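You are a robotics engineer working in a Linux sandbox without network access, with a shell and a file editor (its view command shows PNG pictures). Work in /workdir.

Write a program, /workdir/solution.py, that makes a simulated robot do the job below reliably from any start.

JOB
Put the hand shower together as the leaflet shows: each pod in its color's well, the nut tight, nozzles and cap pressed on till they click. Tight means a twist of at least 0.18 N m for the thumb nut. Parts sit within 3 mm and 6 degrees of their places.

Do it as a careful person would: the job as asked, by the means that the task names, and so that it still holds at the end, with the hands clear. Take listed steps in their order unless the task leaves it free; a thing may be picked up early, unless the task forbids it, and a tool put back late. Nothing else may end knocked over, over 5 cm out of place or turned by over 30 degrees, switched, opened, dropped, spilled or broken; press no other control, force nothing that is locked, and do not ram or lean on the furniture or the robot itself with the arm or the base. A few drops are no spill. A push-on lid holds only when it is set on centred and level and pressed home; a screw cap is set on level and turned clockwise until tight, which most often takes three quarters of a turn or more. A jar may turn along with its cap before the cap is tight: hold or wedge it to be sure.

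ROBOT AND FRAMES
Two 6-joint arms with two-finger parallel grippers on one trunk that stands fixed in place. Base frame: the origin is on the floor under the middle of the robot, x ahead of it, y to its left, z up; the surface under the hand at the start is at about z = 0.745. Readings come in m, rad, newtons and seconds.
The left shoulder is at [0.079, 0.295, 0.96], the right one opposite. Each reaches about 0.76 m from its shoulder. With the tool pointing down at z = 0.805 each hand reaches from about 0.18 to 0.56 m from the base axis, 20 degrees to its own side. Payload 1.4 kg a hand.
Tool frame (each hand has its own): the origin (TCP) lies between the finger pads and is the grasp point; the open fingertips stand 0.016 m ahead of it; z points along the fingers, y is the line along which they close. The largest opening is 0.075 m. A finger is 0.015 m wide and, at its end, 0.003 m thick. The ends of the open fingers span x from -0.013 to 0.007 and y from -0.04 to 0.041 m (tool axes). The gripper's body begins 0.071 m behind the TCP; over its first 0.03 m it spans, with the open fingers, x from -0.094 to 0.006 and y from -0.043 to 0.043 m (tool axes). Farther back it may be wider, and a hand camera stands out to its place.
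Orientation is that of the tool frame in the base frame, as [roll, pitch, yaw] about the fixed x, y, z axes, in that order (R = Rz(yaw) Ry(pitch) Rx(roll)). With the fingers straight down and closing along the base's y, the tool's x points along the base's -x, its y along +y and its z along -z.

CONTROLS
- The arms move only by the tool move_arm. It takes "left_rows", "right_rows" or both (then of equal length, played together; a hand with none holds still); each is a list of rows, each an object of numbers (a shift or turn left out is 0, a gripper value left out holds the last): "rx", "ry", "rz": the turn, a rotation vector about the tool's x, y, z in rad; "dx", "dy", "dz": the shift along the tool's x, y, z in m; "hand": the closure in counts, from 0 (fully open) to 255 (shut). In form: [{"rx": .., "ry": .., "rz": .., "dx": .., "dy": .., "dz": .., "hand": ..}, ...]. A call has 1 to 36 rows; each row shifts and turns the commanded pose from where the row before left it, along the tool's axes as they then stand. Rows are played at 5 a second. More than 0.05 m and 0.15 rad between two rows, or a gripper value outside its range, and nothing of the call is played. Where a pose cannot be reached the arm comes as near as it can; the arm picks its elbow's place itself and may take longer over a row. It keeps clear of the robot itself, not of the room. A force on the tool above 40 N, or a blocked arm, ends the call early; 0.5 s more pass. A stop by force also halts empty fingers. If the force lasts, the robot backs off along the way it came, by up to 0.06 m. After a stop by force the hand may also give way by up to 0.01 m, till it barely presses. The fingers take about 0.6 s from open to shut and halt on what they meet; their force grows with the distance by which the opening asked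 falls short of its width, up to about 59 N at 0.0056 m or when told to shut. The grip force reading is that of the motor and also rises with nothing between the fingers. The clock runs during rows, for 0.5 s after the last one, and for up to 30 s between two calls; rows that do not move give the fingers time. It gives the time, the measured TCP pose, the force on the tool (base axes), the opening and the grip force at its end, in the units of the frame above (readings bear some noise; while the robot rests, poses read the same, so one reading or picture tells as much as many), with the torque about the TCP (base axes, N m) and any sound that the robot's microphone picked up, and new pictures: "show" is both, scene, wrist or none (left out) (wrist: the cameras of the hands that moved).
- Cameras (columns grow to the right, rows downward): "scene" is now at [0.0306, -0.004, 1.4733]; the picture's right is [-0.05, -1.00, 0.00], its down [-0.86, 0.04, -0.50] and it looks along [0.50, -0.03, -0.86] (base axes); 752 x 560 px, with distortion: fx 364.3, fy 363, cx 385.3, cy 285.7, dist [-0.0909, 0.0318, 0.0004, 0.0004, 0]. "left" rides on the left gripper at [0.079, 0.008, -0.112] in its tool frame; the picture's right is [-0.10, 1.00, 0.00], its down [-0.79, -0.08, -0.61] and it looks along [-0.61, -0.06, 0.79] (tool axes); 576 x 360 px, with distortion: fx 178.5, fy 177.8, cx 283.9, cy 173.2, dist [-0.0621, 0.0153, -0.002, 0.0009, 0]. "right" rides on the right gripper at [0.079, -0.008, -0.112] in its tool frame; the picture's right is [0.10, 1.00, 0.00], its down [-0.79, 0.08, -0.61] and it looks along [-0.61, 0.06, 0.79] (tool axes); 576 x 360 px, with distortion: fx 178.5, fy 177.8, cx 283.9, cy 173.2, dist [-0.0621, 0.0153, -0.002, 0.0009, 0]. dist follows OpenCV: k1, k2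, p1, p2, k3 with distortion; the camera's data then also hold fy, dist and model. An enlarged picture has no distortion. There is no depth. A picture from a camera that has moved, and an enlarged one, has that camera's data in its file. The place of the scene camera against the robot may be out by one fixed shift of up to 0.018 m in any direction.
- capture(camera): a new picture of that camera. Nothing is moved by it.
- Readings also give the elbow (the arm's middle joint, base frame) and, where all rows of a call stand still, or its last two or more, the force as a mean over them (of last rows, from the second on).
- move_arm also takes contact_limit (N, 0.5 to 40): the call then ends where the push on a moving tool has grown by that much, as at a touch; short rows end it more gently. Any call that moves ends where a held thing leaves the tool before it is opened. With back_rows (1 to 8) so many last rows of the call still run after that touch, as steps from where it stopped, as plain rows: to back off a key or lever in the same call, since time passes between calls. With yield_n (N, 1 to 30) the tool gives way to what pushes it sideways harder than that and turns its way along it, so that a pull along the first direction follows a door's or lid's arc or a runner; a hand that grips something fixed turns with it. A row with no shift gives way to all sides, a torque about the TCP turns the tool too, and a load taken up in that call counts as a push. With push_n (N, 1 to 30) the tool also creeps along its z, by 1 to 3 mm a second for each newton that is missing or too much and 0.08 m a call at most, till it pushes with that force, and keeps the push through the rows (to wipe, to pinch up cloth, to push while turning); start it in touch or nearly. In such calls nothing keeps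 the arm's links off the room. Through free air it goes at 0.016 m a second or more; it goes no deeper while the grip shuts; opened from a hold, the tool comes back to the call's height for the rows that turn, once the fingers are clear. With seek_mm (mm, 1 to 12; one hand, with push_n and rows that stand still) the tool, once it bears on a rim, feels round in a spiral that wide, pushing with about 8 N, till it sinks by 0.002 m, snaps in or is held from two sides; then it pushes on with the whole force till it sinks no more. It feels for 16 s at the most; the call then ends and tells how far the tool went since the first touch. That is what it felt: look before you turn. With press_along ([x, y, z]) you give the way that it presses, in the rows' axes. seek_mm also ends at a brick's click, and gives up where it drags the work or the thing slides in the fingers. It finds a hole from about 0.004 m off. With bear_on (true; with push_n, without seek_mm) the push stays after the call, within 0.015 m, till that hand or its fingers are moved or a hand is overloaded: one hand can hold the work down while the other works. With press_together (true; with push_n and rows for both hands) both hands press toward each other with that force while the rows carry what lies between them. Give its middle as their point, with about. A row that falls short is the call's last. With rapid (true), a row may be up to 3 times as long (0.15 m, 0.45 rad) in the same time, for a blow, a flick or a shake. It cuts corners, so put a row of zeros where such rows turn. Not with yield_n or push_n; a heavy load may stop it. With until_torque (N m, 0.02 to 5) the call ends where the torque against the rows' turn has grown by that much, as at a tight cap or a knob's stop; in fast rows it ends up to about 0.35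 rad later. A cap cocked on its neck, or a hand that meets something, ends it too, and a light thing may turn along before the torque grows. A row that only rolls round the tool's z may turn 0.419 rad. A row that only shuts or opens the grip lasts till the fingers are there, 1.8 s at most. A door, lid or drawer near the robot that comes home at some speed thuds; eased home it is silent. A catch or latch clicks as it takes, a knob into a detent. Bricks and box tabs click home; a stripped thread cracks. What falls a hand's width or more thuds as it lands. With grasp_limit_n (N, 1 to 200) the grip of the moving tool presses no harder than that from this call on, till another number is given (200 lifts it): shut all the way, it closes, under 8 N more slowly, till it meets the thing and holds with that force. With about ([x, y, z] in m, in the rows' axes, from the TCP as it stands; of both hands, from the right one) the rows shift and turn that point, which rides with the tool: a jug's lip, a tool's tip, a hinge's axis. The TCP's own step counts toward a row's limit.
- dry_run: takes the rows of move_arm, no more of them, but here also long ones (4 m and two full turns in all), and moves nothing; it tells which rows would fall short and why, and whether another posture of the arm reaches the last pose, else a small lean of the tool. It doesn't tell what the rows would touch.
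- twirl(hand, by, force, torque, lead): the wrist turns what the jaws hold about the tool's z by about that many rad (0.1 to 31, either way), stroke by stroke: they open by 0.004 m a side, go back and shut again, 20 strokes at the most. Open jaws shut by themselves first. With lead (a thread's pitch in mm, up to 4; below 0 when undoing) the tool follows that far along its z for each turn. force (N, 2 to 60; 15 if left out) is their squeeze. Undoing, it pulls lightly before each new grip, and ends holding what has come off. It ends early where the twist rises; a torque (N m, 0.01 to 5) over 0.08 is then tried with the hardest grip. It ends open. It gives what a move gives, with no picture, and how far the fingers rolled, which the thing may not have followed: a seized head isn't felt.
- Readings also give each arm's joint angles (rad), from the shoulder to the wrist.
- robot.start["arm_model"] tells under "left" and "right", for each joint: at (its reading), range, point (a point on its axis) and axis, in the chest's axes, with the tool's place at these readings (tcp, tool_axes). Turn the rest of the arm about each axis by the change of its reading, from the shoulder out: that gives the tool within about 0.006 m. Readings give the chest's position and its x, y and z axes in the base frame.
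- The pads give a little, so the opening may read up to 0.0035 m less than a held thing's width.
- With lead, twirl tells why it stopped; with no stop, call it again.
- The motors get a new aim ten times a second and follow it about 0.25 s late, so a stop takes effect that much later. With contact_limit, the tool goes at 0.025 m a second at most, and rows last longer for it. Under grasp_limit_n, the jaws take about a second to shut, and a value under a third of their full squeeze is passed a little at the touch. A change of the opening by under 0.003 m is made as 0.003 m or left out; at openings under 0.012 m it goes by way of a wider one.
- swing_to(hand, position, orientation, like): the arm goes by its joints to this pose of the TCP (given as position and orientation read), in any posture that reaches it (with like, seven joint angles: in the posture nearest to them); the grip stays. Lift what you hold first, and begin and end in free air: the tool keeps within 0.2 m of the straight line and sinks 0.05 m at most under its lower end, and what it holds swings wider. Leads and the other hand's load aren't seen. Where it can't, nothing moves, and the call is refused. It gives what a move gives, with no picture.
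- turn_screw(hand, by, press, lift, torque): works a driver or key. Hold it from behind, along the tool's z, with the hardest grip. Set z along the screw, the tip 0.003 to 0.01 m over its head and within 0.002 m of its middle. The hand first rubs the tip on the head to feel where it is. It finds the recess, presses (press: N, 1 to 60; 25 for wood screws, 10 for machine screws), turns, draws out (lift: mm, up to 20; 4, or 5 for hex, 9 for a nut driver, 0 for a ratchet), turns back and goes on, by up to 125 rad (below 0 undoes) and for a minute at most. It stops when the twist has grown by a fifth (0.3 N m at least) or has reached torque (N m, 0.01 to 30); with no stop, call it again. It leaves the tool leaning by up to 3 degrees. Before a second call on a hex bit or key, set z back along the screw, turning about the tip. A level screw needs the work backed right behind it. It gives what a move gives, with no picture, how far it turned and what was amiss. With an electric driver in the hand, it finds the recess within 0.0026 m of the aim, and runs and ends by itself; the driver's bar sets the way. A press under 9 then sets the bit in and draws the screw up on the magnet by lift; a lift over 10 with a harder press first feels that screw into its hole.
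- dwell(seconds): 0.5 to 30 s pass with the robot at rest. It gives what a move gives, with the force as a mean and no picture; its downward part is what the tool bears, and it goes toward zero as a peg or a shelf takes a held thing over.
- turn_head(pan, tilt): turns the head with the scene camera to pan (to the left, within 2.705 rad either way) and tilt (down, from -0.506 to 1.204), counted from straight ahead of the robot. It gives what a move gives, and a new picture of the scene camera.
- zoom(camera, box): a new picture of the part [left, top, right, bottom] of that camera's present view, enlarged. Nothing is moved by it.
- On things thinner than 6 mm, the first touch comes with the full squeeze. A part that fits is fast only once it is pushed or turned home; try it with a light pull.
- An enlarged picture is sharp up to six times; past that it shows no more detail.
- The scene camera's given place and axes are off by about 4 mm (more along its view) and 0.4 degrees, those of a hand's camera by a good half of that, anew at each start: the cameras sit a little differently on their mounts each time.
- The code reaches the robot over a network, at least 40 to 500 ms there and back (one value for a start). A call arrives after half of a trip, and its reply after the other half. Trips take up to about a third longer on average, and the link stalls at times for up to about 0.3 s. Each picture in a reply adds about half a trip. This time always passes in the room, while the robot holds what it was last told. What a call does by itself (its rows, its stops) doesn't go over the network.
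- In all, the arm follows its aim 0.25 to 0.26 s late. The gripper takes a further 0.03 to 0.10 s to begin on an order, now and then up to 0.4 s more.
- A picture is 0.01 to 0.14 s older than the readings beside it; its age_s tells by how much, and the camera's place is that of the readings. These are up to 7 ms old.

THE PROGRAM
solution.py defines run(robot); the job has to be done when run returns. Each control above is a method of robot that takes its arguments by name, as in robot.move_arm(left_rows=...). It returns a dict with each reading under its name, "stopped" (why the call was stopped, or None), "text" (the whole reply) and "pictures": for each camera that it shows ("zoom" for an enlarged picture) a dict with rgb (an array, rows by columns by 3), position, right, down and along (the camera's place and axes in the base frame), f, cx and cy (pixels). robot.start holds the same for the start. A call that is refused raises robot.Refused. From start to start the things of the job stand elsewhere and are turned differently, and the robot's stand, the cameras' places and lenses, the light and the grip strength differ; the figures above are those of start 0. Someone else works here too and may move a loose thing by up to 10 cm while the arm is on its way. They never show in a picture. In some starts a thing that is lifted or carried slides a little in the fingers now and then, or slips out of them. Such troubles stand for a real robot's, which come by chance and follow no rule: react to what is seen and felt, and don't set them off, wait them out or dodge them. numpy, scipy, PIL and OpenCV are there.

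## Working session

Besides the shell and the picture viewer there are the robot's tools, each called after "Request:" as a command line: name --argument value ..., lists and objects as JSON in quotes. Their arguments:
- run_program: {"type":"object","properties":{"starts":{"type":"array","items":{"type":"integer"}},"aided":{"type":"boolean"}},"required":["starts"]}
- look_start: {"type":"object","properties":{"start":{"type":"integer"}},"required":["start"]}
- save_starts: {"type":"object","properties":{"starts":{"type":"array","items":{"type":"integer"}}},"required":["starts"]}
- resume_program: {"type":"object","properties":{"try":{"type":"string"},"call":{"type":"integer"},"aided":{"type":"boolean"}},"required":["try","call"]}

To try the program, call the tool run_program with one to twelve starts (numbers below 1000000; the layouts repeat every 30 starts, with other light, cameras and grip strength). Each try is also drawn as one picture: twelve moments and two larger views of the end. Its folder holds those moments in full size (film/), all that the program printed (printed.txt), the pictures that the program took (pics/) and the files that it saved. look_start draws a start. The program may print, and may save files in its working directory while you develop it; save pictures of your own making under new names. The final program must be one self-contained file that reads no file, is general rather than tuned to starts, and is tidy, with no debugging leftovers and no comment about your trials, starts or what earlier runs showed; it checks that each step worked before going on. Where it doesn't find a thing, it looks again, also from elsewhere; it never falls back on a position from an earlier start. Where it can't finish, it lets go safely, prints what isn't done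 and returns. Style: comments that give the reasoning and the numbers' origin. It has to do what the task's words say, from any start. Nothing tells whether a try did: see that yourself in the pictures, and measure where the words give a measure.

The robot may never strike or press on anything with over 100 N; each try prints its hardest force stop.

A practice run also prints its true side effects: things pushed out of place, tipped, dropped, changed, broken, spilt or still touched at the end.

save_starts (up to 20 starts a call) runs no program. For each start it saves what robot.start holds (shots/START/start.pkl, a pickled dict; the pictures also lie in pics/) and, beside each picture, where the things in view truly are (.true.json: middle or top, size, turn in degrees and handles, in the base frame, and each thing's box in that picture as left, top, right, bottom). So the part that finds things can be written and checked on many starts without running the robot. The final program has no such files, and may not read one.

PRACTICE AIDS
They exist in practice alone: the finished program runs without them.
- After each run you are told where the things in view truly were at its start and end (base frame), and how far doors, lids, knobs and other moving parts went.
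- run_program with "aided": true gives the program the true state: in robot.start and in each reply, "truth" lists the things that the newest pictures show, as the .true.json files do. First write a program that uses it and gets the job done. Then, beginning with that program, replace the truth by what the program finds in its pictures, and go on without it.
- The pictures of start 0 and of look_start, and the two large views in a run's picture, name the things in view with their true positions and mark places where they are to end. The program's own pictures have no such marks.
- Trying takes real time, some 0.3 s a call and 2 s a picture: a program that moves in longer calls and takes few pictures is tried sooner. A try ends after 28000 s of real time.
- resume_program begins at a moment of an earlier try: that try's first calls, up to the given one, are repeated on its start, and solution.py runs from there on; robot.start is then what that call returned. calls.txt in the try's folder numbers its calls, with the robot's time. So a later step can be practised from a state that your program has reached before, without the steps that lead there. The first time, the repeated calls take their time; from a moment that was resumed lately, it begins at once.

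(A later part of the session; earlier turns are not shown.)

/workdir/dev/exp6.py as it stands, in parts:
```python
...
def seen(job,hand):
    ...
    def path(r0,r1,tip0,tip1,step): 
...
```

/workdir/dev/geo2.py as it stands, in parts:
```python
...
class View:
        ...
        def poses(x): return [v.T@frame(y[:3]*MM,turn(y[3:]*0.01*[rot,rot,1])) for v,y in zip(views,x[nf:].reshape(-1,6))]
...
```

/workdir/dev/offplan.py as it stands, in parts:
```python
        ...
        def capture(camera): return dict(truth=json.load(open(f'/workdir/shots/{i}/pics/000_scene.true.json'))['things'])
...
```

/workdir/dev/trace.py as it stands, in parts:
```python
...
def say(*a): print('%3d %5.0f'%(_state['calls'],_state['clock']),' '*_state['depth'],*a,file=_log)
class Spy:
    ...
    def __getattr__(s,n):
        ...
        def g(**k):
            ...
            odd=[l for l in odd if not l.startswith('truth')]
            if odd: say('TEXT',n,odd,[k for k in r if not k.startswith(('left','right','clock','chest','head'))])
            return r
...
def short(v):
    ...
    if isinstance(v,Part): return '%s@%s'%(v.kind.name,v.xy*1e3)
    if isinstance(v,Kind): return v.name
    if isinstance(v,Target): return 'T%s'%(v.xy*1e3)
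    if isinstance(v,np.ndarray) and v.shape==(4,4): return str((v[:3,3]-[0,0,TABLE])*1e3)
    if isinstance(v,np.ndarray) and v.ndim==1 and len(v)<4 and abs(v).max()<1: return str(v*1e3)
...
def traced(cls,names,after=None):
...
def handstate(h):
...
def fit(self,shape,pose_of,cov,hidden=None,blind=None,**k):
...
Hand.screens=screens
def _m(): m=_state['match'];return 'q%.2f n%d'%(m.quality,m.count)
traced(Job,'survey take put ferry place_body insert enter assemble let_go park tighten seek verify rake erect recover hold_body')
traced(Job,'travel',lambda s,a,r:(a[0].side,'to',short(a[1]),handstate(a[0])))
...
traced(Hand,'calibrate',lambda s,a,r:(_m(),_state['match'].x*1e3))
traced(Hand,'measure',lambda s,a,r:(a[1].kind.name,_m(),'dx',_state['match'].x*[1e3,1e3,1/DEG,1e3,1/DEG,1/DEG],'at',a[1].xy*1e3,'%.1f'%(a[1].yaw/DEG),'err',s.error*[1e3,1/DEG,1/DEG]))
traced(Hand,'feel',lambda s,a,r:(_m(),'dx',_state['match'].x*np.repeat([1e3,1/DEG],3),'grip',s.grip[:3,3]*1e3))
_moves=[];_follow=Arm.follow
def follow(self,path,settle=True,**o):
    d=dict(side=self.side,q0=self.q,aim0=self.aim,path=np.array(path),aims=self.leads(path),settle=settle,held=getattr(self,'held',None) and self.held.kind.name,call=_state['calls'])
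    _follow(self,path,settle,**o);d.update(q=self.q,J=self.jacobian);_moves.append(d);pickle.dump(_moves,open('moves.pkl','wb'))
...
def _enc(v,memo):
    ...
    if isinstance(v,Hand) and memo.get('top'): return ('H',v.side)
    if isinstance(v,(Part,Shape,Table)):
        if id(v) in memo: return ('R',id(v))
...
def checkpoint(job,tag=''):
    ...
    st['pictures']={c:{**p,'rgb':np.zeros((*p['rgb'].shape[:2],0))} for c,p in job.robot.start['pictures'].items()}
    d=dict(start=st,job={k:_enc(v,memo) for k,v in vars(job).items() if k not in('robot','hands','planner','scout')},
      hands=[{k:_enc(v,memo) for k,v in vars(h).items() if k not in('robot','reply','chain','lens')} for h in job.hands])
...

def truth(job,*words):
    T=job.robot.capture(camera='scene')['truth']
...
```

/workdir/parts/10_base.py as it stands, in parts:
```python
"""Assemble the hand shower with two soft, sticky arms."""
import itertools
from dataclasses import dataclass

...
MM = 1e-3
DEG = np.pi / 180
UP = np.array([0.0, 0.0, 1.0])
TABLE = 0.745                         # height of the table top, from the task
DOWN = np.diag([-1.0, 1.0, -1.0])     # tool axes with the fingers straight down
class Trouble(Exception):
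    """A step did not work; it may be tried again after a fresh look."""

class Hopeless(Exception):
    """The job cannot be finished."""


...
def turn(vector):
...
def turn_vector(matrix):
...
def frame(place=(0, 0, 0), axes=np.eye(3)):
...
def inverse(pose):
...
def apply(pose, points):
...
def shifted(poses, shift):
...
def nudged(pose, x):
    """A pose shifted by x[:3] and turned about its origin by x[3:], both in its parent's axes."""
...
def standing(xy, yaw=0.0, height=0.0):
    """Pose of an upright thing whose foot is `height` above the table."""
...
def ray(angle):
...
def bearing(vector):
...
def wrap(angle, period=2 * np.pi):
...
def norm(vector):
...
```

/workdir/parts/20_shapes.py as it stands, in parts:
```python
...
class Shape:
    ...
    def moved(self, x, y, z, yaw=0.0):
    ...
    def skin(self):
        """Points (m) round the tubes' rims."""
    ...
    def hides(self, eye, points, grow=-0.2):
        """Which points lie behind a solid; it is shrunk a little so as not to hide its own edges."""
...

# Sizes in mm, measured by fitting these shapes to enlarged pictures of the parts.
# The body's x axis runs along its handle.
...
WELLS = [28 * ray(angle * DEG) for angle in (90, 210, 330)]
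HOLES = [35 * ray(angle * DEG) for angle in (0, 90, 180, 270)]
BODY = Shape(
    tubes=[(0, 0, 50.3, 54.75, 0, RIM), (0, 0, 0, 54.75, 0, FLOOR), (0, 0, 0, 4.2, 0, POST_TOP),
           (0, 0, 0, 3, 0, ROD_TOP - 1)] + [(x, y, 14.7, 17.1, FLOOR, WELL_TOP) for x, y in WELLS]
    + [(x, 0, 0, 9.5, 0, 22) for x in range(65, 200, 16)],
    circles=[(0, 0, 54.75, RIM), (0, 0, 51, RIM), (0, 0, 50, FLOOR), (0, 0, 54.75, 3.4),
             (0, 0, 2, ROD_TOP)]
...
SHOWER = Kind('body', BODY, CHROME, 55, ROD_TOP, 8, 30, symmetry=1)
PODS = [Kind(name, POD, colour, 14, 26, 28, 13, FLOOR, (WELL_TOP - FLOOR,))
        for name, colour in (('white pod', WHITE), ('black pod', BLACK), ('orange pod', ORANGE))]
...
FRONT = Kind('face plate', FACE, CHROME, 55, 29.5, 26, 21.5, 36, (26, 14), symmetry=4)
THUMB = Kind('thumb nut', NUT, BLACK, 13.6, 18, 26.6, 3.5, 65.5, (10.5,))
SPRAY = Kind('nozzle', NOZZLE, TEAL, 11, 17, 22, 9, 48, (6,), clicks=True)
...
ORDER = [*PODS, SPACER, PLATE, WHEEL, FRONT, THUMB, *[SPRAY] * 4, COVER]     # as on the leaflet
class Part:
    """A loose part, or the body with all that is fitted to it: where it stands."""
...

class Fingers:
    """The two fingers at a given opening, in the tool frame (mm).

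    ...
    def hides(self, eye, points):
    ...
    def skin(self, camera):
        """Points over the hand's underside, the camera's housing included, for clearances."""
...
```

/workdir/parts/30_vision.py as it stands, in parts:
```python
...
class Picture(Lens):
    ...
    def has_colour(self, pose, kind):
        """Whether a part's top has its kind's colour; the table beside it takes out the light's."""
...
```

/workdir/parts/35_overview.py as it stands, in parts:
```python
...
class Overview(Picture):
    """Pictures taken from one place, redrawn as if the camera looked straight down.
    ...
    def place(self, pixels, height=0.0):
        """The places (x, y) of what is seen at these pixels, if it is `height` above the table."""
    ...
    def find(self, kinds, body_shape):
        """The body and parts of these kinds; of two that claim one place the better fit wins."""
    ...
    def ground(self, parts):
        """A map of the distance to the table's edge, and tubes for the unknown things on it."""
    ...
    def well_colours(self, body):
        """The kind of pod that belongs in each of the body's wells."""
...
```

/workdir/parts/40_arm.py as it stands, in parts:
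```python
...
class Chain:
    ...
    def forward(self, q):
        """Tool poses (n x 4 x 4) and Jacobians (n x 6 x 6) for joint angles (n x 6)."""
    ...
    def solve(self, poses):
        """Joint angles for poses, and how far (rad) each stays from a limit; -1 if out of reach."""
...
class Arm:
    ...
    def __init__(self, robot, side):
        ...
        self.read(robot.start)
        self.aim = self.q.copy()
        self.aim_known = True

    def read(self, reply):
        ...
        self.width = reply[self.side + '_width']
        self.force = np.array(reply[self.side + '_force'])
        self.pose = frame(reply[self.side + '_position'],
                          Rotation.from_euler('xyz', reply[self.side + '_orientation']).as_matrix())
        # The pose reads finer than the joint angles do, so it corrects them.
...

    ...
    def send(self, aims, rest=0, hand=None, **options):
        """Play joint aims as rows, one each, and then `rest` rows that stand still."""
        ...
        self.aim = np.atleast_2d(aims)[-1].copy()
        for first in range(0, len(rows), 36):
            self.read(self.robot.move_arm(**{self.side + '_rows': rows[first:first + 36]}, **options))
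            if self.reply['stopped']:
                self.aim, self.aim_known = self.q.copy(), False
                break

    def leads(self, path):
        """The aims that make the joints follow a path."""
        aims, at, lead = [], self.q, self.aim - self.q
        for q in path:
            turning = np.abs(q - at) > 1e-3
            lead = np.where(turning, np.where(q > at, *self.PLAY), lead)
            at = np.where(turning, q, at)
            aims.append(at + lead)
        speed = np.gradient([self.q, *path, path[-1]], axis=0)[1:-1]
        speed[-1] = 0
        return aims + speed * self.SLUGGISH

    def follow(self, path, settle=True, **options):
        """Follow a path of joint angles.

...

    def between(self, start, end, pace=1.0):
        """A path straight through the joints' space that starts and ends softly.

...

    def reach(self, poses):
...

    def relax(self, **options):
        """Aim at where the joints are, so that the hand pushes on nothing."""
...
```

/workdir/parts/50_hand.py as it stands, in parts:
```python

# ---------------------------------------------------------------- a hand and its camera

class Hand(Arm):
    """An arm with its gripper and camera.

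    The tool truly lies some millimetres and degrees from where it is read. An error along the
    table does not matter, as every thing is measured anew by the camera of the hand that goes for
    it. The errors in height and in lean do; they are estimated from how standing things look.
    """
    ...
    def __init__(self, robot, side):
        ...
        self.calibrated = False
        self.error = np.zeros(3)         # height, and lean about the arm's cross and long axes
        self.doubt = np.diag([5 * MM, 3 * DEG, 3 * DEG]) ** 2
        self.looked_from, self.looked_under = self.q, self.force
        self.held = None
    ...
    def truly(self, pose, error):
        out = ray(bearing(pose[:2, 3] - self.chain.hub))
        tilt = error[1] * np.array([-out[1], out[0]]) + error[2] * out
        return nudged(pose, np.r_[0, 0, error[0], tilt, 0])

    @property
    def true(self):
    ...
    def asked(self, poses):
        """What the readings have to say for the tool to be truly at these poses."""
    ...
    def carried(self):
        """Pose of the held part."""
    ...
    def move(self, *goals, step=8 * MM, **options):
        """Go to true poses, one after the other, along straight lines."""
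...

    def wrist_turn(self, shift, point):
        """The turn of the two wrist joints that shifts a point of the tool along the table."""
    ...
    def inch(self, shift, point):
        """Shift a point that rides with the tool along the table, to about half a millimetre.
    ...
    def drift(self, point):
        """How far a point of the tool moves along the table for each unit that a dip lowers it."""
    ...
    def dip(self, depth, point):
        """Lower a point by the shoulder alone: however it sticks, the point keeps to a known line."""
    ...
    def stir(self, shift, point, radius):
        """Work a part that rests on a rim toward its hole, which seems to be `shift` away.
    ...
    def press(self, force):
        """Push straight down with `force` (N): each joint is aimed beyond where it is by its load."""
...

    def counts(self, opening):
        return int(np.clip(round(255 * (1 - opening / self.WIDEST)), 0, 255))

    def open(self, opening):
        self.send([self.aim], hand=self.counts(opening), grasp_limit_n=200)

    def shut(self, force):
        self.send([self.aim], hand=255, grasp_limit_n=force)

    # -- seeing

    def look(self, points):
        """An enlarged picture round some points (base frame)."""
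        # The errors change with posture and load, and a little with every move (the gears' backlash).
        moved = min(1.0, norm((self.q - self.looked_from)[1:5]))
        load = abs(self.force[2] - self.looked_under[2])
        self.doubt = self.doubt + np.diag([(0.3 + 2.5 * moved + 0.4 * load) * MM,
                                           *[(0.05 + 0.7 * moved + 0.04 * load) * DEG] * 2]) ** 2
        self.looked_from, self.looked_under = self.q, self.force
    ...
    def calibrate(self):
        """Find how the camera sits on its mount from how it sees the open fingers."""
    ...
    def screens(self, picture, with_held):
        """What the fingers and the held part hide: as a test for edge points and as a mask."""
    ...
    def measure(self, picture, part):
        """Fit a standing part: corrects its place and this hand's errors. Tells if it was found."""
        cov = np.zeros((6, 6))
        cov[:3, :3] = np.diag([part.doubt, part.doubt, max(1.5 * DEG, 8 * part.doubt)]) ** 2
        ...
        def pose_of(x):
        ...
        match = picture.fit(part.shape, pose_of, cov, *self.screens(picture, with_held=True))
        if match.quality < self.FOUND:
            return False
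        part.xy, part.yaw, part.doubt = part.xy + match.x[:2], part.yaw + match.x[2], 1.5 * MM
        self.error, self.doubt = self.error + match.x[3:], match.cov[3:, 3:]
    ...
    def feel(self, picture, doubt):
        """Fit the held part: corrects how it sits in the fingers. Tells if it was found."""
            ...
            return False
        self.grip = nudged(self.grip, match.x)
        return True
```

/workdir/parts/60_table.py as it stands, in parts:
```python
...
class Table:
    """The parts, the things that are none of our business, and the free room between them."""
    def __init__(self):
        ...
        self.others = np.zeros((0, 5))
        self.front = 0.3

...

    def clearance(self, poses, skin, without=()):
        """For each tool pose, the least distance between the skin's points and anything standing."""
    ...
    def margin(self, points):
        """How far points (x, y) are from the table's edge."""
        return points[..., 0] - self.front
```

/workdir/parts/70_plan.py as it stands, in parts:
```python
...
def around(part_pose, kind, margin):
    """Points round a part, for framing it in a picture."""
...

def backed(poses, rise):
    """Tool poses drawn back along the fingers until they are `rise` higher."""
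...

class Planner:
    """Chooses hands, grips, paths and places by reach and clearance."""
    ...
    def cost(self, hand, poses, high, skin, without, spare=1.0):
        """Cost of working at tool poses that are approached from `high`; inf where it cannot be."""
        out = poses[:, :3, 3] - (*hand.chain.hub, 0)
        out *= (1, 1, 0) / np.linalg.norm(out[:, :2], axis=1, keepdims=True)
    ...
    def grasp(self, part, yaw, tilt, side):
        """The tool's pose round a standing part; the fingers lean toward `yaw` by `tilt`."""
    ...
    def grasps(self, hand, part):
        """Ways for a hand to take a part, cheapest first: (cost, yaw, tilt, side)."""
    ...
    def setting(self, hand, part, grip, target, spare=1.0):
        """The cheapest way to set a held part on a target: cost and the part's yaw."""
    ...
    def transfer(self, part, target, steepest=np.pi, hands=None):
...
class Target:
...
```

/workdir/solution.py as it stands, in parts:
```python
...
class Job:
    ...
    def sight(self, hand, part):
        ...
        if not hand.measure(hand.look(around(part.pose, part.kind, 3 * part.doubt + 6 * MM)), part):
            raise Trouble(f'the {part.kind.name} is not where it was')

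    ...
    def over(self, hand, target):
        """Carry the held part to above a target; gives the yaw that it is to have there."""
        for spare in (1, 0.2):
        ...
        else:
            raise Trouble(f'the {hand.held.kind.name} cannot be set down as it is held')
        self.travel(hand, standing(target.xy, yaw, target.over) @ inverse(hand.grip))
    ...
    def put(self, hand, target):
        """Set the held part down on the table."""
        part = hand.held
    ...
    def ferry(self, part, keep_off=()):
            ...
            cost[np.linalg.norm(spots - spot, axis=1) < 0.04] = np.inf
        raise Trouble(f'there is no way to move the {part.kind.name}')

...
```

View /workdir/v/m.png

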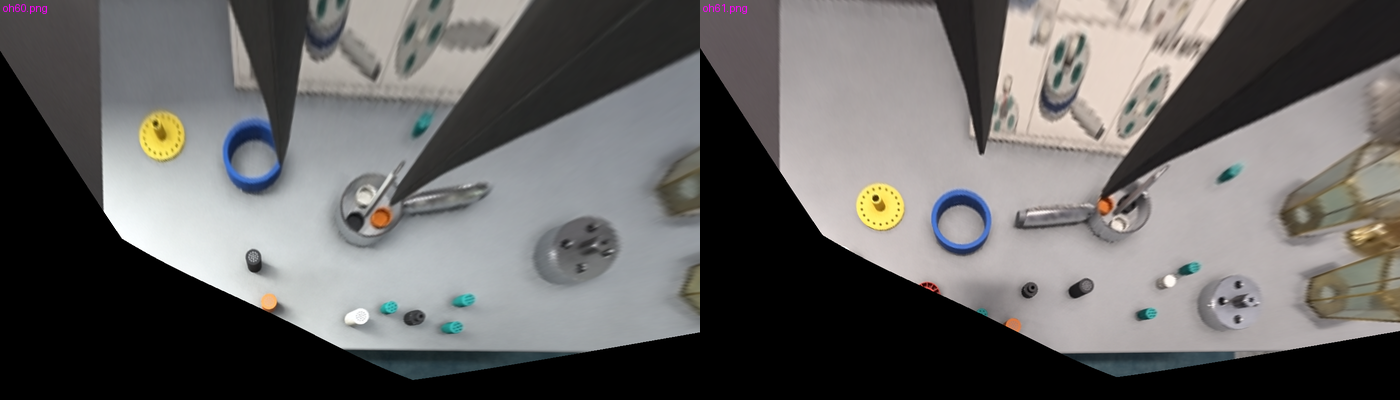

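```bash
cd /workdir; cp -r parts /tmp/parts_old; python3 - <<'E'
def edit(p,*pairs):
    p='/workdir/parts/'+p;s=open(p).read()
    for a,b in pairs:
        if isinstance(a,tuple):
            i=s.index(a[0]);j=s.index(a[1],i) if a[1] else len(s);s=s[:i]+b+s[j:]
        else:
            assert a in s,a;s=s.replace(a,b)
    open(p,'w').write(s)

edit('20_shapes.py',('class Fingers:','''@dataclass(eq=False)
class Seat:
    """A part's place in the body: x, y and the height of its foot (mm), and its yaw there."""
    kind: Kind
    xy: np.ndarray
    height: float
    twist: float = 0.0

    def pose(self, body, height=None):
        """The part's pose there, or at another height (m) above the table."""
        height = self.height * MM if height is None else height
        return body.pose @ frame((*self.xy * MM, height), turn(UP * self.twist))


def assembled(seats):
    return sum((seat.kind.shape.moved(*seat.xy, seat.height, seat.twist) for seat in seats), BODY)


class Fingers:'''))

edit('40_arm.py',
('''        self.aim = self.q.copy()
        self.aim_known = True
''','''        self.aim = self.q.copy()
        self.clicked = False
'''),
('''        self.force = np.array(reply[self.side + '_force'])
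''','''        self.force = np.array(reply[self.side + '_force'])
        self.twist = reply[self.side + '_wrist_torque'][2]
'''),
(('''        for first in range(0, len(rows), 36):''','    def leads('),'''        for first in range(0, len(rows), 36):
            self.read(self.robot.move_arm(**{self.side + '_rows': rows[first:first + 36]}, **options))
            self.clicked |= any(word in str(self.reply.get('heard')) for word in ('snap', 'click'))
            stopped = self.reply['stopped']
            if stopped:
                self.anchor()
                raise Stopped(stopped)

    def anchor(self):
        """After a stop the robot's aim is no longer known; a swing on the spot sets it anew."""
        self.aim = self.q
        with contextlib.suppress(self.robot.Refused):
            self.read(self.robot.swing_to(
                hand=self.side, position=self.pose[:3, 3].tolist(), like=self.reply[self.side + '_joint angles'],
                orientation=Rotation.from_matrix(self.pose[:3, :3]).as_euler('xyz').tolist()))

'''),
('aims, at, lead = [], self.q, self.aim - self.q','aims, at, lead = [], self.q, np.clip(self.aim - self.q, *self.PLAY[::-1])'),
(('    def follow(','    def between('),'''    def follow(self, path, settle=True, push=0.0, **options):
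        """Follow a path of joint angles, pushing down with `push` (N) if something bears the hand.

        Settling aims at the middle of each joint's play in the end, so that none creeps on.
        """
        aims = self.leads(path) - push * self.chain.forward(path)[1][:, 2] / self.STIFFNESS
        tail = [aims[-1], aims[-1], path[-1] + self.PLAY.mean(0)] if settle else []
        self.send([*aims, *tail], **options)

'''),
(('    def relax(',None),'''    def relax(self):
        """Aim at where the joints are, so that the hand pushes on nothing."""
        self.send([self.q + self.PLAY.mean(0)])
'''))
edit('10_base.py',('import itertools\n','import contextlib\nimport itertools\n'),
('class Hopeless(','''class Stopped(Trouble):
    """The robot ended a move early."""


class Hopeless('''))

edit('50_hand.py',
(('''    The tool truly lies''','''    TIP ='''),'''    The tool truly lies some millimetres and degrees from where it is read, and the scene camera,
    which gives the parts' places, has errors of its own. All of that is kept as the hand's error,
    and is estimated from how standing things look to the hand's camera.
    """
'''),
(("        self.error = np.zeros(3)","        self.looked_from"),'''        self.error = np.zeros(5)         # shift, and lean about the arm's cross and long axes
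        self.doubt = np.diag([12 * MM, 12 * MM, 5 * MM, 3 * DEG, 3 * DEG]) ** 2
'''),
('''error[1] * np.array([-out[1], out[0]]) + error[2] * out
        return nudged(pose, np.r_[0, 0, error[0], tilt, 0])
''','''error[3] * np.array([-out[1], out[0]]) + error[4] * out
        return nudged(pose, np.r_[error[:3], tilt, 0])

    @property
    def hub(self):
        return self.chain.hub + self.error[:2]
'''),
('''    def wrist_turn(''','''    def can_reach(self, poses):
        return self.chain.solve(self.asked(poses))[1] > 0.03

    def lift(self, rise):
        """Go straight up or, at the end of the arm's reach, back along the fingers."""
        up = shifted(self.true, UP * rise)
        self.move(up if self.can_reach(up).all() else backed(self.true, rise), step=12 * MM)

    def wrist_turn('''),
('''    def counts(self, opening):
        return int(np.clip(round(255 * (1 - opening / self.WIDEST)), 0, 255))

    def open(self, opening):
        self.send([self.aim], hand=self.counts(opening), grasp_limit_n=200)

    def shut(self, force):
        self.send([self.aim], hand=255, grasp_limit_n=force)
''','''    def open(self, opening):
        counts = int(np.clip(round(255 * (1 - opening / self.WIDEST)), 0, 255))
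        self.send([self.aim], hand=counts, grasp_limit_n=200)

    def shut(self):
        # Enough to press a nozzle home by friction, which takes 14 N.
        self.send([self.aim], hand=255, grasp_limit_n=40)

    def spans(self, kind):
        """Whether the opening is that of a kind of part; the pads give by up to 3.5 mm."""
        return abs(self.width / MM - kind.width) < 5
'''),
('''np.diag([(0.3 + 2.5 * moved + 0.4 * load) * MM,
''','''np.diag([*[(0.2 + 5 * moved) * MM] * 2,
                                           (0.3 + 2.5 * moved + 0.4 * load) * MM,
'''),
('cov = np.zeros((6, 6))','cov = np.zeros((8, 8))'),
('''        if match.quality < self.FOUND:
            return False
        part.xy,''','''        # The pods differ in colour alone.
        if match.quality < self.FOUND or (part.kind in PODS
                                          and not picture.has_colour(pose_of(match.x), part.kind)):
            return False
        part.xy,'''),
('''        self.grip = nudged(self.grip, match.x)
        return True
''','''        self.grip = nudged(self.grip, match.x)
        return True

    def inspect(self, picture, body, seat, rest):
        """Fit a part in its seat among the `rest`: its rise and turn there, or None if it is not seen."""
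        to_camera = inverse(self.true @ self.mount)
        to_body = inverse(to_camera @ body.pose)
        behind_fingers, blind = self.screens(picture, with_held=False)

        def hidden(pose, points):
            return behind_fingers(pose, points) | rest.hides(to_body[:3, 3], apply(to_body @ pose, points))

        match = picture.fit(seat.kind.shape,
                            lambda x: to_camera @ nudged(seat.pose(body), np.r_[x[:3], 0, 0, x[3]]),
                            np.diag([0.4 * MM, 0.4 * MM, 3 * MM, 3 * DEG]) ** 2, hidden, blind)
        return match.x[2:] if match.quality > self.FOUND else None
'''),
('''# ---------------------------------------------------------------- a hand and its camera
''','''# ---------------------------------------------------------------- a hand and its camera

def backed(poses, rise):
    """Tool poses drawn back along the fingers until they are `rise` higher."""
    along = poses[..., :3, 2]
    return shifted(poses, along * rise / along[..., 2:])

'''))

edit('60_table.py',
(('        self.front = 0.3','    def clearance'),'''        self.inland = None       # map of the distance to the table's edge

    def tubes(self, without=()):
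        """Everything in the way as upright tubes: x, y, inner and outer radius, top (m)."""
        return np.vstack([self.others] + [part.tubes() for part in (self.body, *self.loose)
                                          if part and part not in without])

'''),
('''        return points[..., 0] - self.front
''','''        cells = ((Overview.FAR_LEFT - points) / MM).astype(int)
        return self.inland[tuple(cells.clip(0, np.array(self.inland.shape) - 1).T)]
'''))
edit('70_plan.py',(('def backed(','class Planner'),''),('hand.chain.hub','hand.hub'))
E
cat > parts/80_job.py <<'E'


# ---------------------------------------------------------------- looking round and moving parts

ROUND = np.arange(24) * 15 * DEG     # the yaws tried for a part whose yaw is free


class Handler:
    """Finds, takes and sets down parts; one hand works at a time while the other waits aside."""

    def __init__(self, robot):
        self.robot = robot
        self.hands = [Hand(robot, side) for side in ('left', 'right')]
        self.table = Table()
        self.planner = Planner(self.table, self.hands)
        self.out = list(self.hands)      # hands that are over the table
        self.todo = list(ORDER)
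        self.seats = []
        self.well_colours = None

    def travel(self, hand, goal):
        self.park(but=hand)
        self.out = [hand]
        hand.follow(self.planner.route(hand, goal))

    def park(self, but=None):
        """Take hands aside, out of each other's way and of the scene camera's view."""
        for hand in [hand for hand in self.out if hand is not but]:
            outward = np.sign(hand.hub[1])
            rest = frame((*hand.hub + (0.07, outward * 0.2), TABLE + 0.235),
                         turn(UP * outward * 50 * DEG) @ DOWN)
            hand.follow(self.planner.route(hand, rest), settle=False)
            self.out.remove(hand)

    def overview(self, camera, lens, correction=np.eye(4)):
        """The table from a camera's present place, from tiles that are enlarged three times."""
        area = np.linspace(Overview.NEAR_RIGHT, Overview.FAR_LEFT, 5).T
        marks = [(x, y, TABLE) for x, y in itertools.product(*area)]
        pixels = lens.project(apply(inverse(lens.pose), marks)).clip(0, lens.size)
        size = lens.size / 3
        corners = [np.linspace(low, high - step, int(np.ceil((high - low) / step - 1e-6)))
                   for low, high, step in zip(pixels.min(0), pixels.max(0), size)]
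        boxes = [np.r_[corner, corner + size].tolist() for corner in itertools.product(*corners)]
        return Overview([self.robot.zoom(camera=camera, box=box)['pictures']['zoom'] for box in boxes],
                        correction)

    def survey(self):
        """Look the table over until the body and the part that is next have been found."""
        table = self.table

        def has_next():
            return not self.todo or any(part.kind is self.todo[0] for part in table.loose)

        self.park()
        for pan in (0.0, 0.35, -0.35):
            reply = self.robot.turn_head(pan=pan, tilt=0.95)
            view = self.overview('scene', Lens(reply['pictures']['scene']))
            found = view.find(self.todo, assembled(self.seats))
            table.body = next((part for part in found if part.kind is SHOWER), None)
            table.loose = [part for part in found if part is not table.body]
            if pan == 0:
                table.inland, table.others = view.ground(found)
            if table.body:
                self.well_colours = self.well_colours or view.well_colours(table.body)
                if has_next():
                    return
        if not table.body:
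            raise Trouble('the body is not to be seen')
        # The hands' cameras see behind the things that hide a part from the head.
        for hand, aside in itertools.product(self.hands, (0.06, 0.3)):
            self.travel(hand, frame((0.36, np.sign(hand.hub[1]) * aside, TABLE + 0.2), DOWN))
            lens = Lens(self.robot.capture(camera=hand.side)['pictures'][hand.side])
            view = self.overview(hand.side, lens, hand.true @ hand.mount @ inverse(lens.pose))
            for part in view.find(self.todo, table.body.shape):
                if part.kind is self.todo[0] and norm(part.xy - table.body.xy) > 0.06:
                    part.doubt = 12 * MM
                    return table.loose.append(part)
        raise Trouble(f'the {self.todo[0].name} is not to be seen')

    def sight(self, hand, part, doubt):
        """Measure a standing part with a hand's camera; gives the picture."""
        part.doubt = max(part.doubt, doubt)
        margin = 3 * np.sqrt(part.doubt ** 2 + hand.doubt[0, 0]) + 8 * MM
        picture = hand.look(around(part.pose, part.kind, margin))
        if not hand.measure(picture, part):
            raise Trouble(f'the {part.kind.name} is not where it was')
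        return picture

    def check_hold(self, hand):
        kind = hand.held.kind
        if not hand.spans(kind):
            raise Trouble(f'the {kind.name} is not in the fingers')
        picture = hand.look(around(hand.carried, kind, 5 * MM))
        if not (hand.feel(picture, 1.5 * MM) or hand.feel(picture, 5 * MM)):
            raise Trouble(f'the {kind.name} has shifted in the fingers')

    def approach(self, hand, part, way):
        """Bring the open fingers above a part and measure it."""
        planner = self.planner
        self.travel(hand, backed(planner.grasp(part, *way), planner.approach(part.kind)))
        if not hand.calibrated:
            hand.calibrate()
        hand.open(part.kind.width * MM + 2 * planner.GAPE)
        self.sight(hand, part, 5 * MM)

    def take(self, hand, part, way):
        kind, planner = part.kind, self.planner
        self.approach(hand, part, way)
        if kind is SHOWER:
            way = (way[0] + wrap(part.yaw + np.pi / 2 - way[0], np.pi), *way[1:])
        goal, miss = planner.grasp(part, *way), np.zeros(3)
        for back in (planner.approach(kind) - 8 * MM, 12 * MM, 12 * MM, 12 * MM):
            # A short correction would drown in the joints' friction, so the hand comes down anew.
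            hand.move(backed(goal, back), shifted(goal, 0.6 * miss))
            self.sight(hand, part, 2.5 * MM)
            goal = planner.grasp(part, *way)
            miss = goal[:3, 3] - hand.true[:3, 3]
            askew = norm(turn_vector(goal[:3, :3] @ hand.true[:3, :3].T))
            if norm(miss[:2]) < 4 * MM and abs(miss[2]) < 1.6 * MM and askew < 1.5 * DEG:
                break
        if norm(miss[:2]) > 1.5 * MM:
            hand.inch(miss[:2], Hand.TIP)
        hand.shut()
        hand.held, hand.grip = part, inverse(hand.true) @ part.pose
        hand.grip[1, 3] = -way[2] * kind.offset * MM
        hand.lift(45 * MM)
        self.check_hold(hand)

    def over(self, hand, target):
        """Carry the held part to above a target; gives the yaw that it is to have there."""
        for spare in (1, 0.2):
            cost, yaw = self.planner.setting(hand, hand.held, hand.grip, target, spare)
            if np.isfinite(cost):
                self.travel(hand, standing(target.xy, yaw, target.over) @ inverse(hand.grip))
                self.check_hold(hand)
                return yaw
        raise Trouble(f'the {hand.held.kind.name} cannot be set down as it is held')

    def let_go(self, hand):
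        hand.relax()
        hand.open(hand.width + 2 * self.planner.RELEASE + 2 * MM)
        hand.held = None

    def put(self, hand, target):
        """Set the held part down on the table."""
        part = hand.held
        yaw = self.over(hand, target)
        hand.move(standing(target.xy, yaw, 8 * MM) @ inverse(hand.grip), step=10 * MM, settle=False)
        hand.move(standing(target.xy, yaw, -5 * MM) @ inverse(hand.grip), step=3 * MM, settle=False, rest=1)
        part.xy, part.yaw = hand.carried[:2, 3], bearing(hand.carried[:2, 0])
        self.let_go(hand)
        hand.lift(self.planner.approach(part.kind))
        self.sight(hand, part, 4 * MM)

    def free_spots(self, part, keep_off=()):
        """Targets on free table where an upright hand can take a part again, best first."""
        table = self.table
        spots = np.mgrid[0.2:0.56:0.015, -0.5:0.5:0.015].reshape(2, -1).T
        tubes = np.vstack([table.tubes(without=(part,)), *keep_off])
        gap = np.linalg.norm(spots[:, None] - tubes[:, :2], axis=2) - tubes[:, 3]
        gap = (gap - 25 * MM * (tubes[:, 4] > TABLE + 0.05)).min(1)
        gap = np.minimum(gap, table.margin(spots) + 10 * MM) - part.kind.radius * MM
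        # From there a hand that also reaches the body should be able to take it.
        away = np.min([np.abs(np.linalg.norm(spots - hand.hub, axis=1) - 0.36)
                       + 2 * max(0, norm(table.body.xy - hand.hub) - 0.47) * (not keep_off)
                       for hand in self.hands], axis=0)
        cost = (np.maximum(0, 0.045 - gap) * 10 + np.maximum(0, away - 0.07) * 5
                + np.linalg.norm(spots - part.xy, axis=1))
        cost[gap < 18 * MM] = np.inf
        for _ in range(12):
            if np.isfinite(cost.min()):
                spot = spots[cost.argmin()]
                yield Target(spot, 0, 45 * MM, ROUND)
                cost[np.linalg.norm(spots - spot, axis=1) < 0.04] = np.inf

    def shift(self, part, targets):
        """Move a part to the first of these targets that a hand can take it to; tells if one could."""
        for target in targets:
            choice = self.planner.transfer(part, target)
            if choice:
                self.take(choice[0], part, choice[1])
                self.put(choice[0], target)
                return True
        return False

    def ferry(self, part, keep_off=()):
        if not self.shift(part, self.free_spots(part, keep_off)):
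            raise Trouble(f'there is no way to move the {part.kind.name}')

    def withdraw(self):
        """After trouble: get the hands clear, and put back what one of them still holds."""
        for hand in self.out:
            part = hand.held
            if not part or hand.width < 4 * MM:
                self.let_go(hand)
            low = apply(hand.true, hand.skin(hand.width))[:, 2].min() - TABLE
            if low < 0.1:
                # Higher than the finished shower, whatever the hand was in or beside.
                hand.lift(0.105 - low)
            if hand.held:
                yaws = np.array([part.yaw]) if part.kind is SHOWER else ROUND
                for target in (Target(part.xy, 0, 55 * MM, yaws), *self.free_spots(part)):
                    if np.isfinite(self.planner.setting(hand, part, hand.grip, target, 0.2)[0]):
                        return self.put(hand, target)
                raise Trouble(f'there is no place for the {part.kind.name}')
E
cat > parts/90_steps.py <<'E'


# ---------------------------------------------------------------- the leaflet's steps

class Job(Handler):
    SWEEP = 100 * DEG    # the wrist rolls this far either way; its limit is 118 degrees
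    NUT_TURNS = 6.5      # from resting on the rod to the seat, at 1 mm a turn
    TIGHT = 0.29         # N m: the 0.18 asked for, and three times the reading's noise on top

    def work(self):
        self.persist(self.survey)
        self.persist(self.place_body)
        while self.todo:
            self.persist(self.assemble)
            if self.seats[-1].kind is THUMB:
                self.persist(self.tighten)
        self.park()

    def persist(self, step):
        """Do a step; after trouble clear the hands, look again and try anew."""
        for attempt in range(6):
            try:
                if attempt:
                    self.withdraw()
                    self.survey()
                return step()
            except (Trouble, self.robot.Refused) as trouble:
                print(f'Trouble: {trouble}.')
        raise Hopeless

    # -- step 1: the body goes where upright hands can work on it

    def work_places(self):
        """Places for the body, best first, each with the parts that are in the way there."""
        table, body = self.table, self.table.body
        loose = np.array([(*part.xy, part.kind.radius * MM) for part in table.loose])
        found = []
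        for x, y, twist in np.mgrid[0.28:0.52:0.01, -0.15:0.151:0.015, -24:25:8].reshape(3, -1).T:
            there = Part(SHOWER, (x, y), body.yaw + twist * DEG)
            # An upright hand reaches 0.48 m from its arm's hub.
            near, far = sorted(norm(there.xy - hand.hub) for hand in self.hands)
            spine = there.xy + np.outer(np.arange(0, 0.21, 0.02), ray(there.yaw))
            radius = np.where(np.arange(len(spine)) == 0, 62 * MM, 13 * MM)
            if near > 0.445 or (table.margin(spine) < radius).any():
                continue
            other_gaps, gaps = ((np.linalg.norm(spine[:, None] - things[:, :2], axis=2)
                                 - radius[:, None] - things[:, 2]).min(0)
                                for things in (table.others[:, [0, 1, 3]], loose))
            if other_gaps.min(initial=1) < 0.04:
                continue
            cost = (40 * max(0, near - 0.42) + 25 * max(0, far - 0.44) + 40 * max(0, far - 0.48)
                    + np.where(gaps < 0.016, 1.2, 20 * np.maximum(0, 0.03 - gaps)).sum()
                    + abs(twist) / 100 + 0.5 * norm(there.xy - body.xy))
            found.append((cost, there, [part for part, gap in zip(table.loose, gaps) if gap < 0.016]))
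        return [place[1:] for place in sorted(found, key=lambda place: place[0])]

    def place_body(self):
        body = self.table.body
        if not any(hand.calibrated for hand in self.hands):
            # The body cannot be mistaken for a neighbour, so the scene camera's error is found on it.
            ways = [(cost, hand, way) for hand in self.hands for cost, *way in self.planner.grasps(hand, body)]
            if not ways:
                raise Trouble('the body is out of reach')
            _, first, way = min(ways, key=lambda option: option[0])
            self.approach(first, body, way)
            for hand in set(self.hands) - {first}:
                hand.error[:2], hand.doubt[:2, :2] = first.error[:2], np.eye(2) * (7 * MM) ** 2
        for there, in_the_way in self.work_places()[:40]:
            target = Target(there.xy, 0, 55 * MM, np.array([there.yaw]))
            if norm(there.xy - body.xy) < 15 * MM and not in_the_way:
                return
            for part in in_the_way:
                self.ferry(part, [there.tubes()])
            if self.shift(body, [target]):
                return
        raise Trouble('there is no place for the body')

    # -- steps 2 to 9: a part goes into its seat

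    def free_seats(self, kind):
        places = [np.zeros(2)]
        if kind in PODS:
            places = [WELLS[self.well_colours.index(kind)]]
        if kind is SPRAY:
            twist = next(seat.twist for seat in self.seats if seat.kind is FRONT)
            places = [hole for hole in HOLES @ turn(UP * twist)[:2, :2].T
                      if all(norm(hole - seat.xy) > 10 for seat in self.seats if seat.kind is SPRAY)]
        return [Seat(kind, place, kind.seat) for place in places]

    def target(self, seat):
        body = self.table.body
        yaws = body.yaw + np.arange(4) * np.pi / 2 if seat.kind is FRONT else ROUND
        top = body.shape.tubes[:, 5].max() * MM
        return Target(seat.pose(body)[:2, 3], seat.height * MM, top + 12 * MM, yaws)

    def fetch(self, kind):
        """Take a part in such a way that it can be fitted; gives the hand and the seat."""
        parts = sorted((part for part in self.table.loose if part.kind is kind),
                       key=lambda part: norm(part.xy - self.table.body.xy))
        if not parts:
            raise Trouble(f'the {kind.name} has not been seen')
        for _ in range(2):
            for seat in self.free_seats(kind):
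                choice = self.planner.transfer(parts[0], self.target(seat), self.planner.STEEPEST)
                if choice:
                    self.take(choice[0], parts[0], choice[1])
                    return choice[0], seat
            self.ferry(parts[0])
        raise Trouble(f'no hand can take the {kind.name} to the body')

    def peek(self, hand):
        """The face plate hides the body from the camera, so it is held aside for the look."""
        away = bearing(-hand.true[:2, 0])
        asides = [55 * MM * np.r_[ray(away + angle * DEG), 0] for angle in (0, 45, -45, 90, -90, 135, -135)]
        aside = next((aside for aside in asides if hand.can_reach(shifted(hand.true, 1.2 * aside)).all()),
                     asides[-1])
        # The hand arrives in the direction in which it will return, so that the backlash stays put.
        hand.move(shifted(hand.true, 1.2 * aside), shifted(hand.true, aside), step=12 * MM)

    def gauge(self, hand, seat):
        """See the held part and the body in one picture: the way to its seat, and its height."""
        body, kind = self.table.body, seat.kind
        picture = hand.look(np.vstack([around(hand.carried, kind, 5 * MM),
                                       around(seat.pose(body), kind, 12 * MM)]))
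        if not hand.feel(picture, 0.7 * MM):
            self.check_hold(hand)
        if kind is not FRONT and not hand.measure(picture, body):
            self.sight(hand, body, 6 * MM)
        return seat.pose(body)[:2, 3] - hand.carried[:2, 3], hand.carried[2, 3] - TABLE

    def align(self, hand, seat, level):
        """Hold the part just above `level`, so that a dip takes it into its seat; gives its height."""
        foot = hand.grip[:3, 3]

        def hover(rise=0.0):
            there = seat.pose(self.table.body, level + 6 * MM + rise)
            return shifted(there, (*-6 * MM * hand.drift(foot), 0)) @ inverse(hand.grip)

        hand.move(hover(8 * MM), hover(), step=6 * MM)
        for attempts_left in range(4, -1, -1):
            miss, height = self.gauge(hand, seat)
            miss -= (height - level) * hand.drift(foot)
            askew = turn_vector(hover()[:3, :3] @ hand.true[:3, :3].T)
            askew[2] *= bool(seat.kind.symmetry)
            far_off = norm(miss) > 5 * MM or not 0 < height - level < 11 * MM or norm(askew) > 2 * DEG
            if not attempts_left or not far_off and norm(miss) < 0.9 * MM:
                return height
            if far_off:
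                hand.move(hover(14 * MM), hover(), step=6 * MM)
            else:
                hand.inch(miss, foot)

    def lower(self, hand, seat, height):
        hand.move(seat.pose(self.table.body, height) @ inverse(hand.grip), step=3 * MM, settle=False, rest=2)

    def works_in(self, hand, seat, level):
        """Stir the part until it has sunk below `level`; tells whether it has."""
        for radius in (8 * MM, 12 * MM, 16 * MM, None):
            miss, height = self.gauge(hand, seat)
            if height < level or radius is None or norm(miss) > 6 * MM:
                return height < level
            hand.stir(miss, hand.grip[:3, 3], radius)

    def slides_home(self, hand, seat):
        """Lead a loosely fitting part past its narrow places and down; tells whether it went."""
        first, *later = ((seat.height + entry) * MM for entry in seat.kind.entries)
        hand.dip(self.align(hand, seat, first) - first + 6 * MM, hand.grip[:3, 3])
        # Only the readings tell the face plate's height, and under load they are up to 3 mm low.
        sunk = 4 * MM if seat.kind is FRONT else 1.2 * MM
        if not self.works_in(hand, seat, first - sunk):
            return False
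        for level in later:
            self.lower(hand, seat, level - 8 * MM)
            if not self.works_in(hand, seat, level - sunk):
                return False
        if seat.kind is THUMB:
            seat.height += self.NUT_TURNS
        self.lower(hand, seat, (seat.height - 4) * MM)
        return self.works_in(hand, seat, (seat.height + 3) * MM)

    def clicks_home(self, hand, seat):
        """Set a nozzle or the cap on and press until it clicks; tells whether it did."""
        level = (seat.height + seat.kind.entries[0]) * MM
        hand.clicked = False
        hand.dip(self.align(hand, seat, level) - level + 5 * MM, hand.grip[:3, 3])
        miss, _ = self.gauge(hand, seat)
        if norm(miss) > 1.5 * MM:
            hand.stir(miss, hand.grip[:3, 3], 6 * MM)
        # They click at 10 to 14 N; the wrist buckles above 25 N.
        for force in (8, 14, 19, 23):
            if not hand.clicked:
                hand.press(force)
                self.gauge(hand, seat)  # DEV
        return hand.clicked

    def rise_of(self, hand, seat):
        """Look at a part that has been let go: how far it is above its seat (inf if it is not there)."""
        body = self.table.body
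        rest = assembled(other for other in self.seats if other is not seat)
        body.shape = rest + seat.kind.shape.moved(*seat.xy, seat.height, seat.twist)
        try:
            offset = hand.inspect(self.sight(hand, body, 3 * MM), body, seat, rest)
            if offset is not None and seat.kind.symmetry:
                seat.twist += offset[1]
        finally:
            body.shape = assembled(self.seats)
        return np.inf if offset is None else offset[0]

    def assemble(self):
        kind, body = self.todo[0], self.table.body
        hand, seat = self.fetch(kind)
        part = hand.held
        seat.twist = self.over(hand, self.target(seat)) - body.yaw
        for _ in range(3):
            seat.height = kind.seat
            if kind is FRONT:
                hand.move(seat.pose(body, self.target(seat).over) @ inverse(hand.grip))
                self.peek(hand)
            self.sight(hand, body, 5 * MM)
            if self.clicks_home(hand, seat) if kind.clicks else self.slides_home(hand, seat):
                self.let_go(hand)
                gripped_at = hand.true
                hand.lift(30 * MM)
                rise = self.rise_of(hand, seat)
                if rise < 2.5 * MM or kind.clicks or True:
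                    self.seats.append(seat)
                    self.todo.pop(0)
                    self.table.loose.remove(part)
                    body.shape = assembled(self.seats)
                    return
                hand.move(gripped_at)
                hand.shut()
                hand.held = part
                self.check_hold(hand)
            hand.lift((kind.seat + kind.entries[0] + 12) * MM + TABLE - hand.carried[2, 3])
        raise Trouble(f'the {kind.name} does not go home')

    # -- step 7: the nut is turned home

    def tighten(self):
        """Screw the nut down stroke by stroke, regripping it, until the twist is enough."""
        body, nut = self.table.body, self.seats[-1]
        hand = min(self.hands, key=lambda hand: norm(body.xy - hand.hub))
        outward = bearing(body.xy - hand.hub)

        def tool(axis, roll, tip):
            axes = turn(UP * (outward + roll)) @ DOWN
            return frame(np.r_[axis, TABLE + tip] - axes @ Hand.TIP, axes)

        def arc(axis, end, tips, step):
            """A path from the present roll to `end`, in rows of `step` (rad)."""
            start = wrap(bearing(-hand.true[:2, 0]) - outward)
            rows = np.linspace((start, tips[0]), (end, tips[1]), int(abs(end - start) / step) + 2)
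            return hand.reach(hand.asked([tool(axis, *row) for row in rows[1:]]))

        self.travel(hand, tool(body.xy, self.SWEEP, (nut.height + 30) * MM))
        if not hand.calibrated:
            hand.calibrate()
        hand.open((THUMB.width + 18) * MM)
        self.sight(hand, body, 5 * MM)
        idle = []        # the twist that the wrist's own friction shows
        for _ in range(20):
            # The fingertips stay well above the face plate's hub, which is as wide as the nut.
            tip = (nut.height + 5) * MM
            hand.follow(np.vstack([
                arc(body.xy, self.SWEEP, (tip + 4 * MM, tip + 12 * MM), 0.14),
                hand.reach(hand.asked([tool(body.xy, self.SWEEP, tip + up * MM) for up in (8, 4, 1, 0)]))]))
            rise = self.rise_of(hand, nut)
            hand.shut()
            if not hand.spans(THUMB):
                raise Trouble('the thumb nut is not in the fingers')
            # The pads have centred the hand on the nut; across them the picture tells where it is.
            *axis, tip = apply(hand.true, Hand.TIP) - UP * TABLE
            axis += hand.true[:2, 0] * (hand.true[:2, 0] @ (body.xy - axis))
            roll, twist, strained = self.SWEEP, 0.0, 0.0
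            while roll > -self.SWEEP:
                # The twist rises over some 25 degrees, and then the body would turn along.
                step = (6 if twist > 0.08 else 25 if nut.height < THUMB.seat + 1.2 else 200) * DEG
                strained += step * (twist > 0.08)
                end = max(roll - step, -self.SWEEP)
                try:
                    # Pushing down holds the body on the table.
                    hand.follow(arc(axis, end, (tip, tip), 0.13 if step > 1 else 0.07), settle=False,
                                push=7 + 10 * strained, rest=1, until_torque=0.22)
                    twist = hand.twist - np.median(idle or [0.05])
                except Stopped:
                    end, twist = wrap(bearing(-hand.true[:2, 0]) - outward), 0.1
                if step > 1 and twist < 0.08:
                    idle.append(hand.twist)
                nut.height = max(THUMB.seat, nut.height - (roll - end) / (2 * np.pi))
                roll = end
                say('  roll %.0f twist %.2f h %.1f' % (roll / DEG, twist, nut.height), handstate(hand))  # DEV
                if twist > self.TIGHT or strained > 50 * DEG:
                    break
            hand.relax()
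            hand.open((THUMB.width + 18) * MM)
            if twist > self.TIGHT or (strained > 50 * DEG and twist > 0.22):
                hand.lift(25 * MM)
                nut.height = THUMB.seat
                self.rise_of(hand, self.seats[-2])
                if self.rise_of(hand, nut) < 2 * MM or True:
                    return
                break
            if strained > 50 * DEG:
                break
        raise Trouble('the thumb nut does not get tight')


def run(robot):
    job = Job(robot)
    try:
        job.work()
        print('The hand shower is assembled.')
    except Hopeless:
        with contextlib.suppress(Trouble, robot.Refused):
            job.withdraw()
        with contextlib.suppress(Trouble, robot.Refused):
            job.park()
        loose_nut = job.seats and job.seats[-1].kind is THUMB
        print('Not done:', ', '.join(['tightening the thumb nut'] * bool(loose_nut)
                                     + [kind.name for kind in job.todo]))
E
python3 - <<'E'
p='/workdir/dev/trace.py';s=open(p).read()
s=s.replace("traced(Job,'survey take put ferry place_body insert enter assemble let_go park tighten seek verify rake erect recover hold_body')",
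"traced(Job,'survey approach take put ferry place_body assemble slides_home clicks_home peek tighten rake erect withdraw tamp')\ntraced(Hand,'inspect',lambda s,a,r:(a[2].kind.name,_m(),_state['match'].x*[1e3,1e3,1e3,1/DEG],'model h %.1f'%a[2].height))\ntraced(Overview,'find',lambda s,a,r:(_view(s),len(r),*map(short,r)))")
s=s.replace("def _m():","def _view(s): cv2.imwrite('fit/view%03d.jpg'%_state['calls'],s.rgb[...,::-1].astype(np.uint8));return ''\ndef _m():")
s=s.replace("[1e3,1e3,1/DEG,1e3,1/DEG,1/DEG]","[1e3,1e3,1/DEG,1e3,1e3,1e3,1/DEG,1/DEG]").replace("s.error*[1e3,1/DEG,1/DEG]","s.error*[1e3,1e3,1e3,1/DEG,1/DEG]")
s=s.replace("isinstance(v,(Part,Shape,Table))","isinstance(v,(Part,Shape,Table,Seat))")
s=s.replace("    if isinstance(v,Kind): return v.name\n","    if isinstance(v,Kind): return v.name\n    if isinstance(v,Seat): return v.kind.name\n")
s=s.replace("def follow(self,path,settle=True,**o):","def follow(self,path,settle=True,**o):\n    if 1: return _follow(self,path,settle,**o)")
s=s.replace("""            if odd: say('TEXT',n,odd,""","""            odd=[l for l in odd if not l.startswith(('stops so far','picture'))]
            if odd: say('TEXT',n,odd,""")
s=s[:s.index('def truth(job')]
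s+='''
_persist=Job.persist
def persist(self,step):
    _persist(self,step);checkpoint(self,step.__name__+' '+(self.seats[-1].kind.name if self.seats else ''))
Job.persist=persist
def print(*a,file=None):
    import builtins
    if file is None: say('PRINT',*a)
    builtins.print(*a,file=file)
_run=run
def run(robot):
    try: _run(Spy(robot))
    except Exception: say(traceback.format_exc()[-900:]);raise
'''
s=s.replace("d=dict(start=st,job={","job.table.inland=job.table.inland.astype(np.float16);d=dict(start=st,job={")
open(p,'w').write(s)
E
python3 build.py dev/trace.py; python3 -m pyflakes solution.py 2>&1 | head; cat dev/offplan.py
```

```text
1885 lines
python3.13: No module named pyflakes
import pickle,json,time,sys,os
os.chdir('/tmp')
from solution import *
for i in map(int,sys.argv[1:]):
    class R:
        start=pickle.load(open(f'/workdir/shots/{i}/start.pkl','rb'))
        @staticmethod
        def capture(camera): return dict(truth=json.load(open(f'/workdir/shots/{i}/pics/000_scene.true.json'))['things'])
    j=Job(R);j.out=set();j.survey();t=time.time();W=j.work_places();there,way=W[0]
    c=j.planner.transfer(j.table.body,Target(there.xy,0,55*MM,np.array([there.yaw])))
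    print(i,'body',j.table.body.xy*1e3,'->',there.xy*1e3,round((there.yaw-j.table.body.yaw)/DEG),len(way),c and (c[0].side,np.array(c[1])/DEG),'%.1fs'%(time.time()-t))
    j.table.body.xy,j.table.body.yaw=there.xy,there.yaw;t=time.time();s=''
    for p in j.table.loose:
        slot=WELLS[PODS.index(p.kind)] if p.kind in PODS else HOLES[0] if p.kind is SPRAY else np.zeros(2)
        c=j.planner.transfer(p,j.target(p.kind,slot),j.planner.STEEPEST)
        if c: s+=' %s:%s%d'%(p.kind.name[:3],c[0].side[0],round(c[1][1]/DEG))
        else: s+=' %s:F%s'%(p.kind.name[:3],[round(g[0][2]/DEG) for h in j.hands for g in [j.planner.grasps(h,p)] if g])
    print('   ',s,'%.1fs'%(time.time()-t))
```

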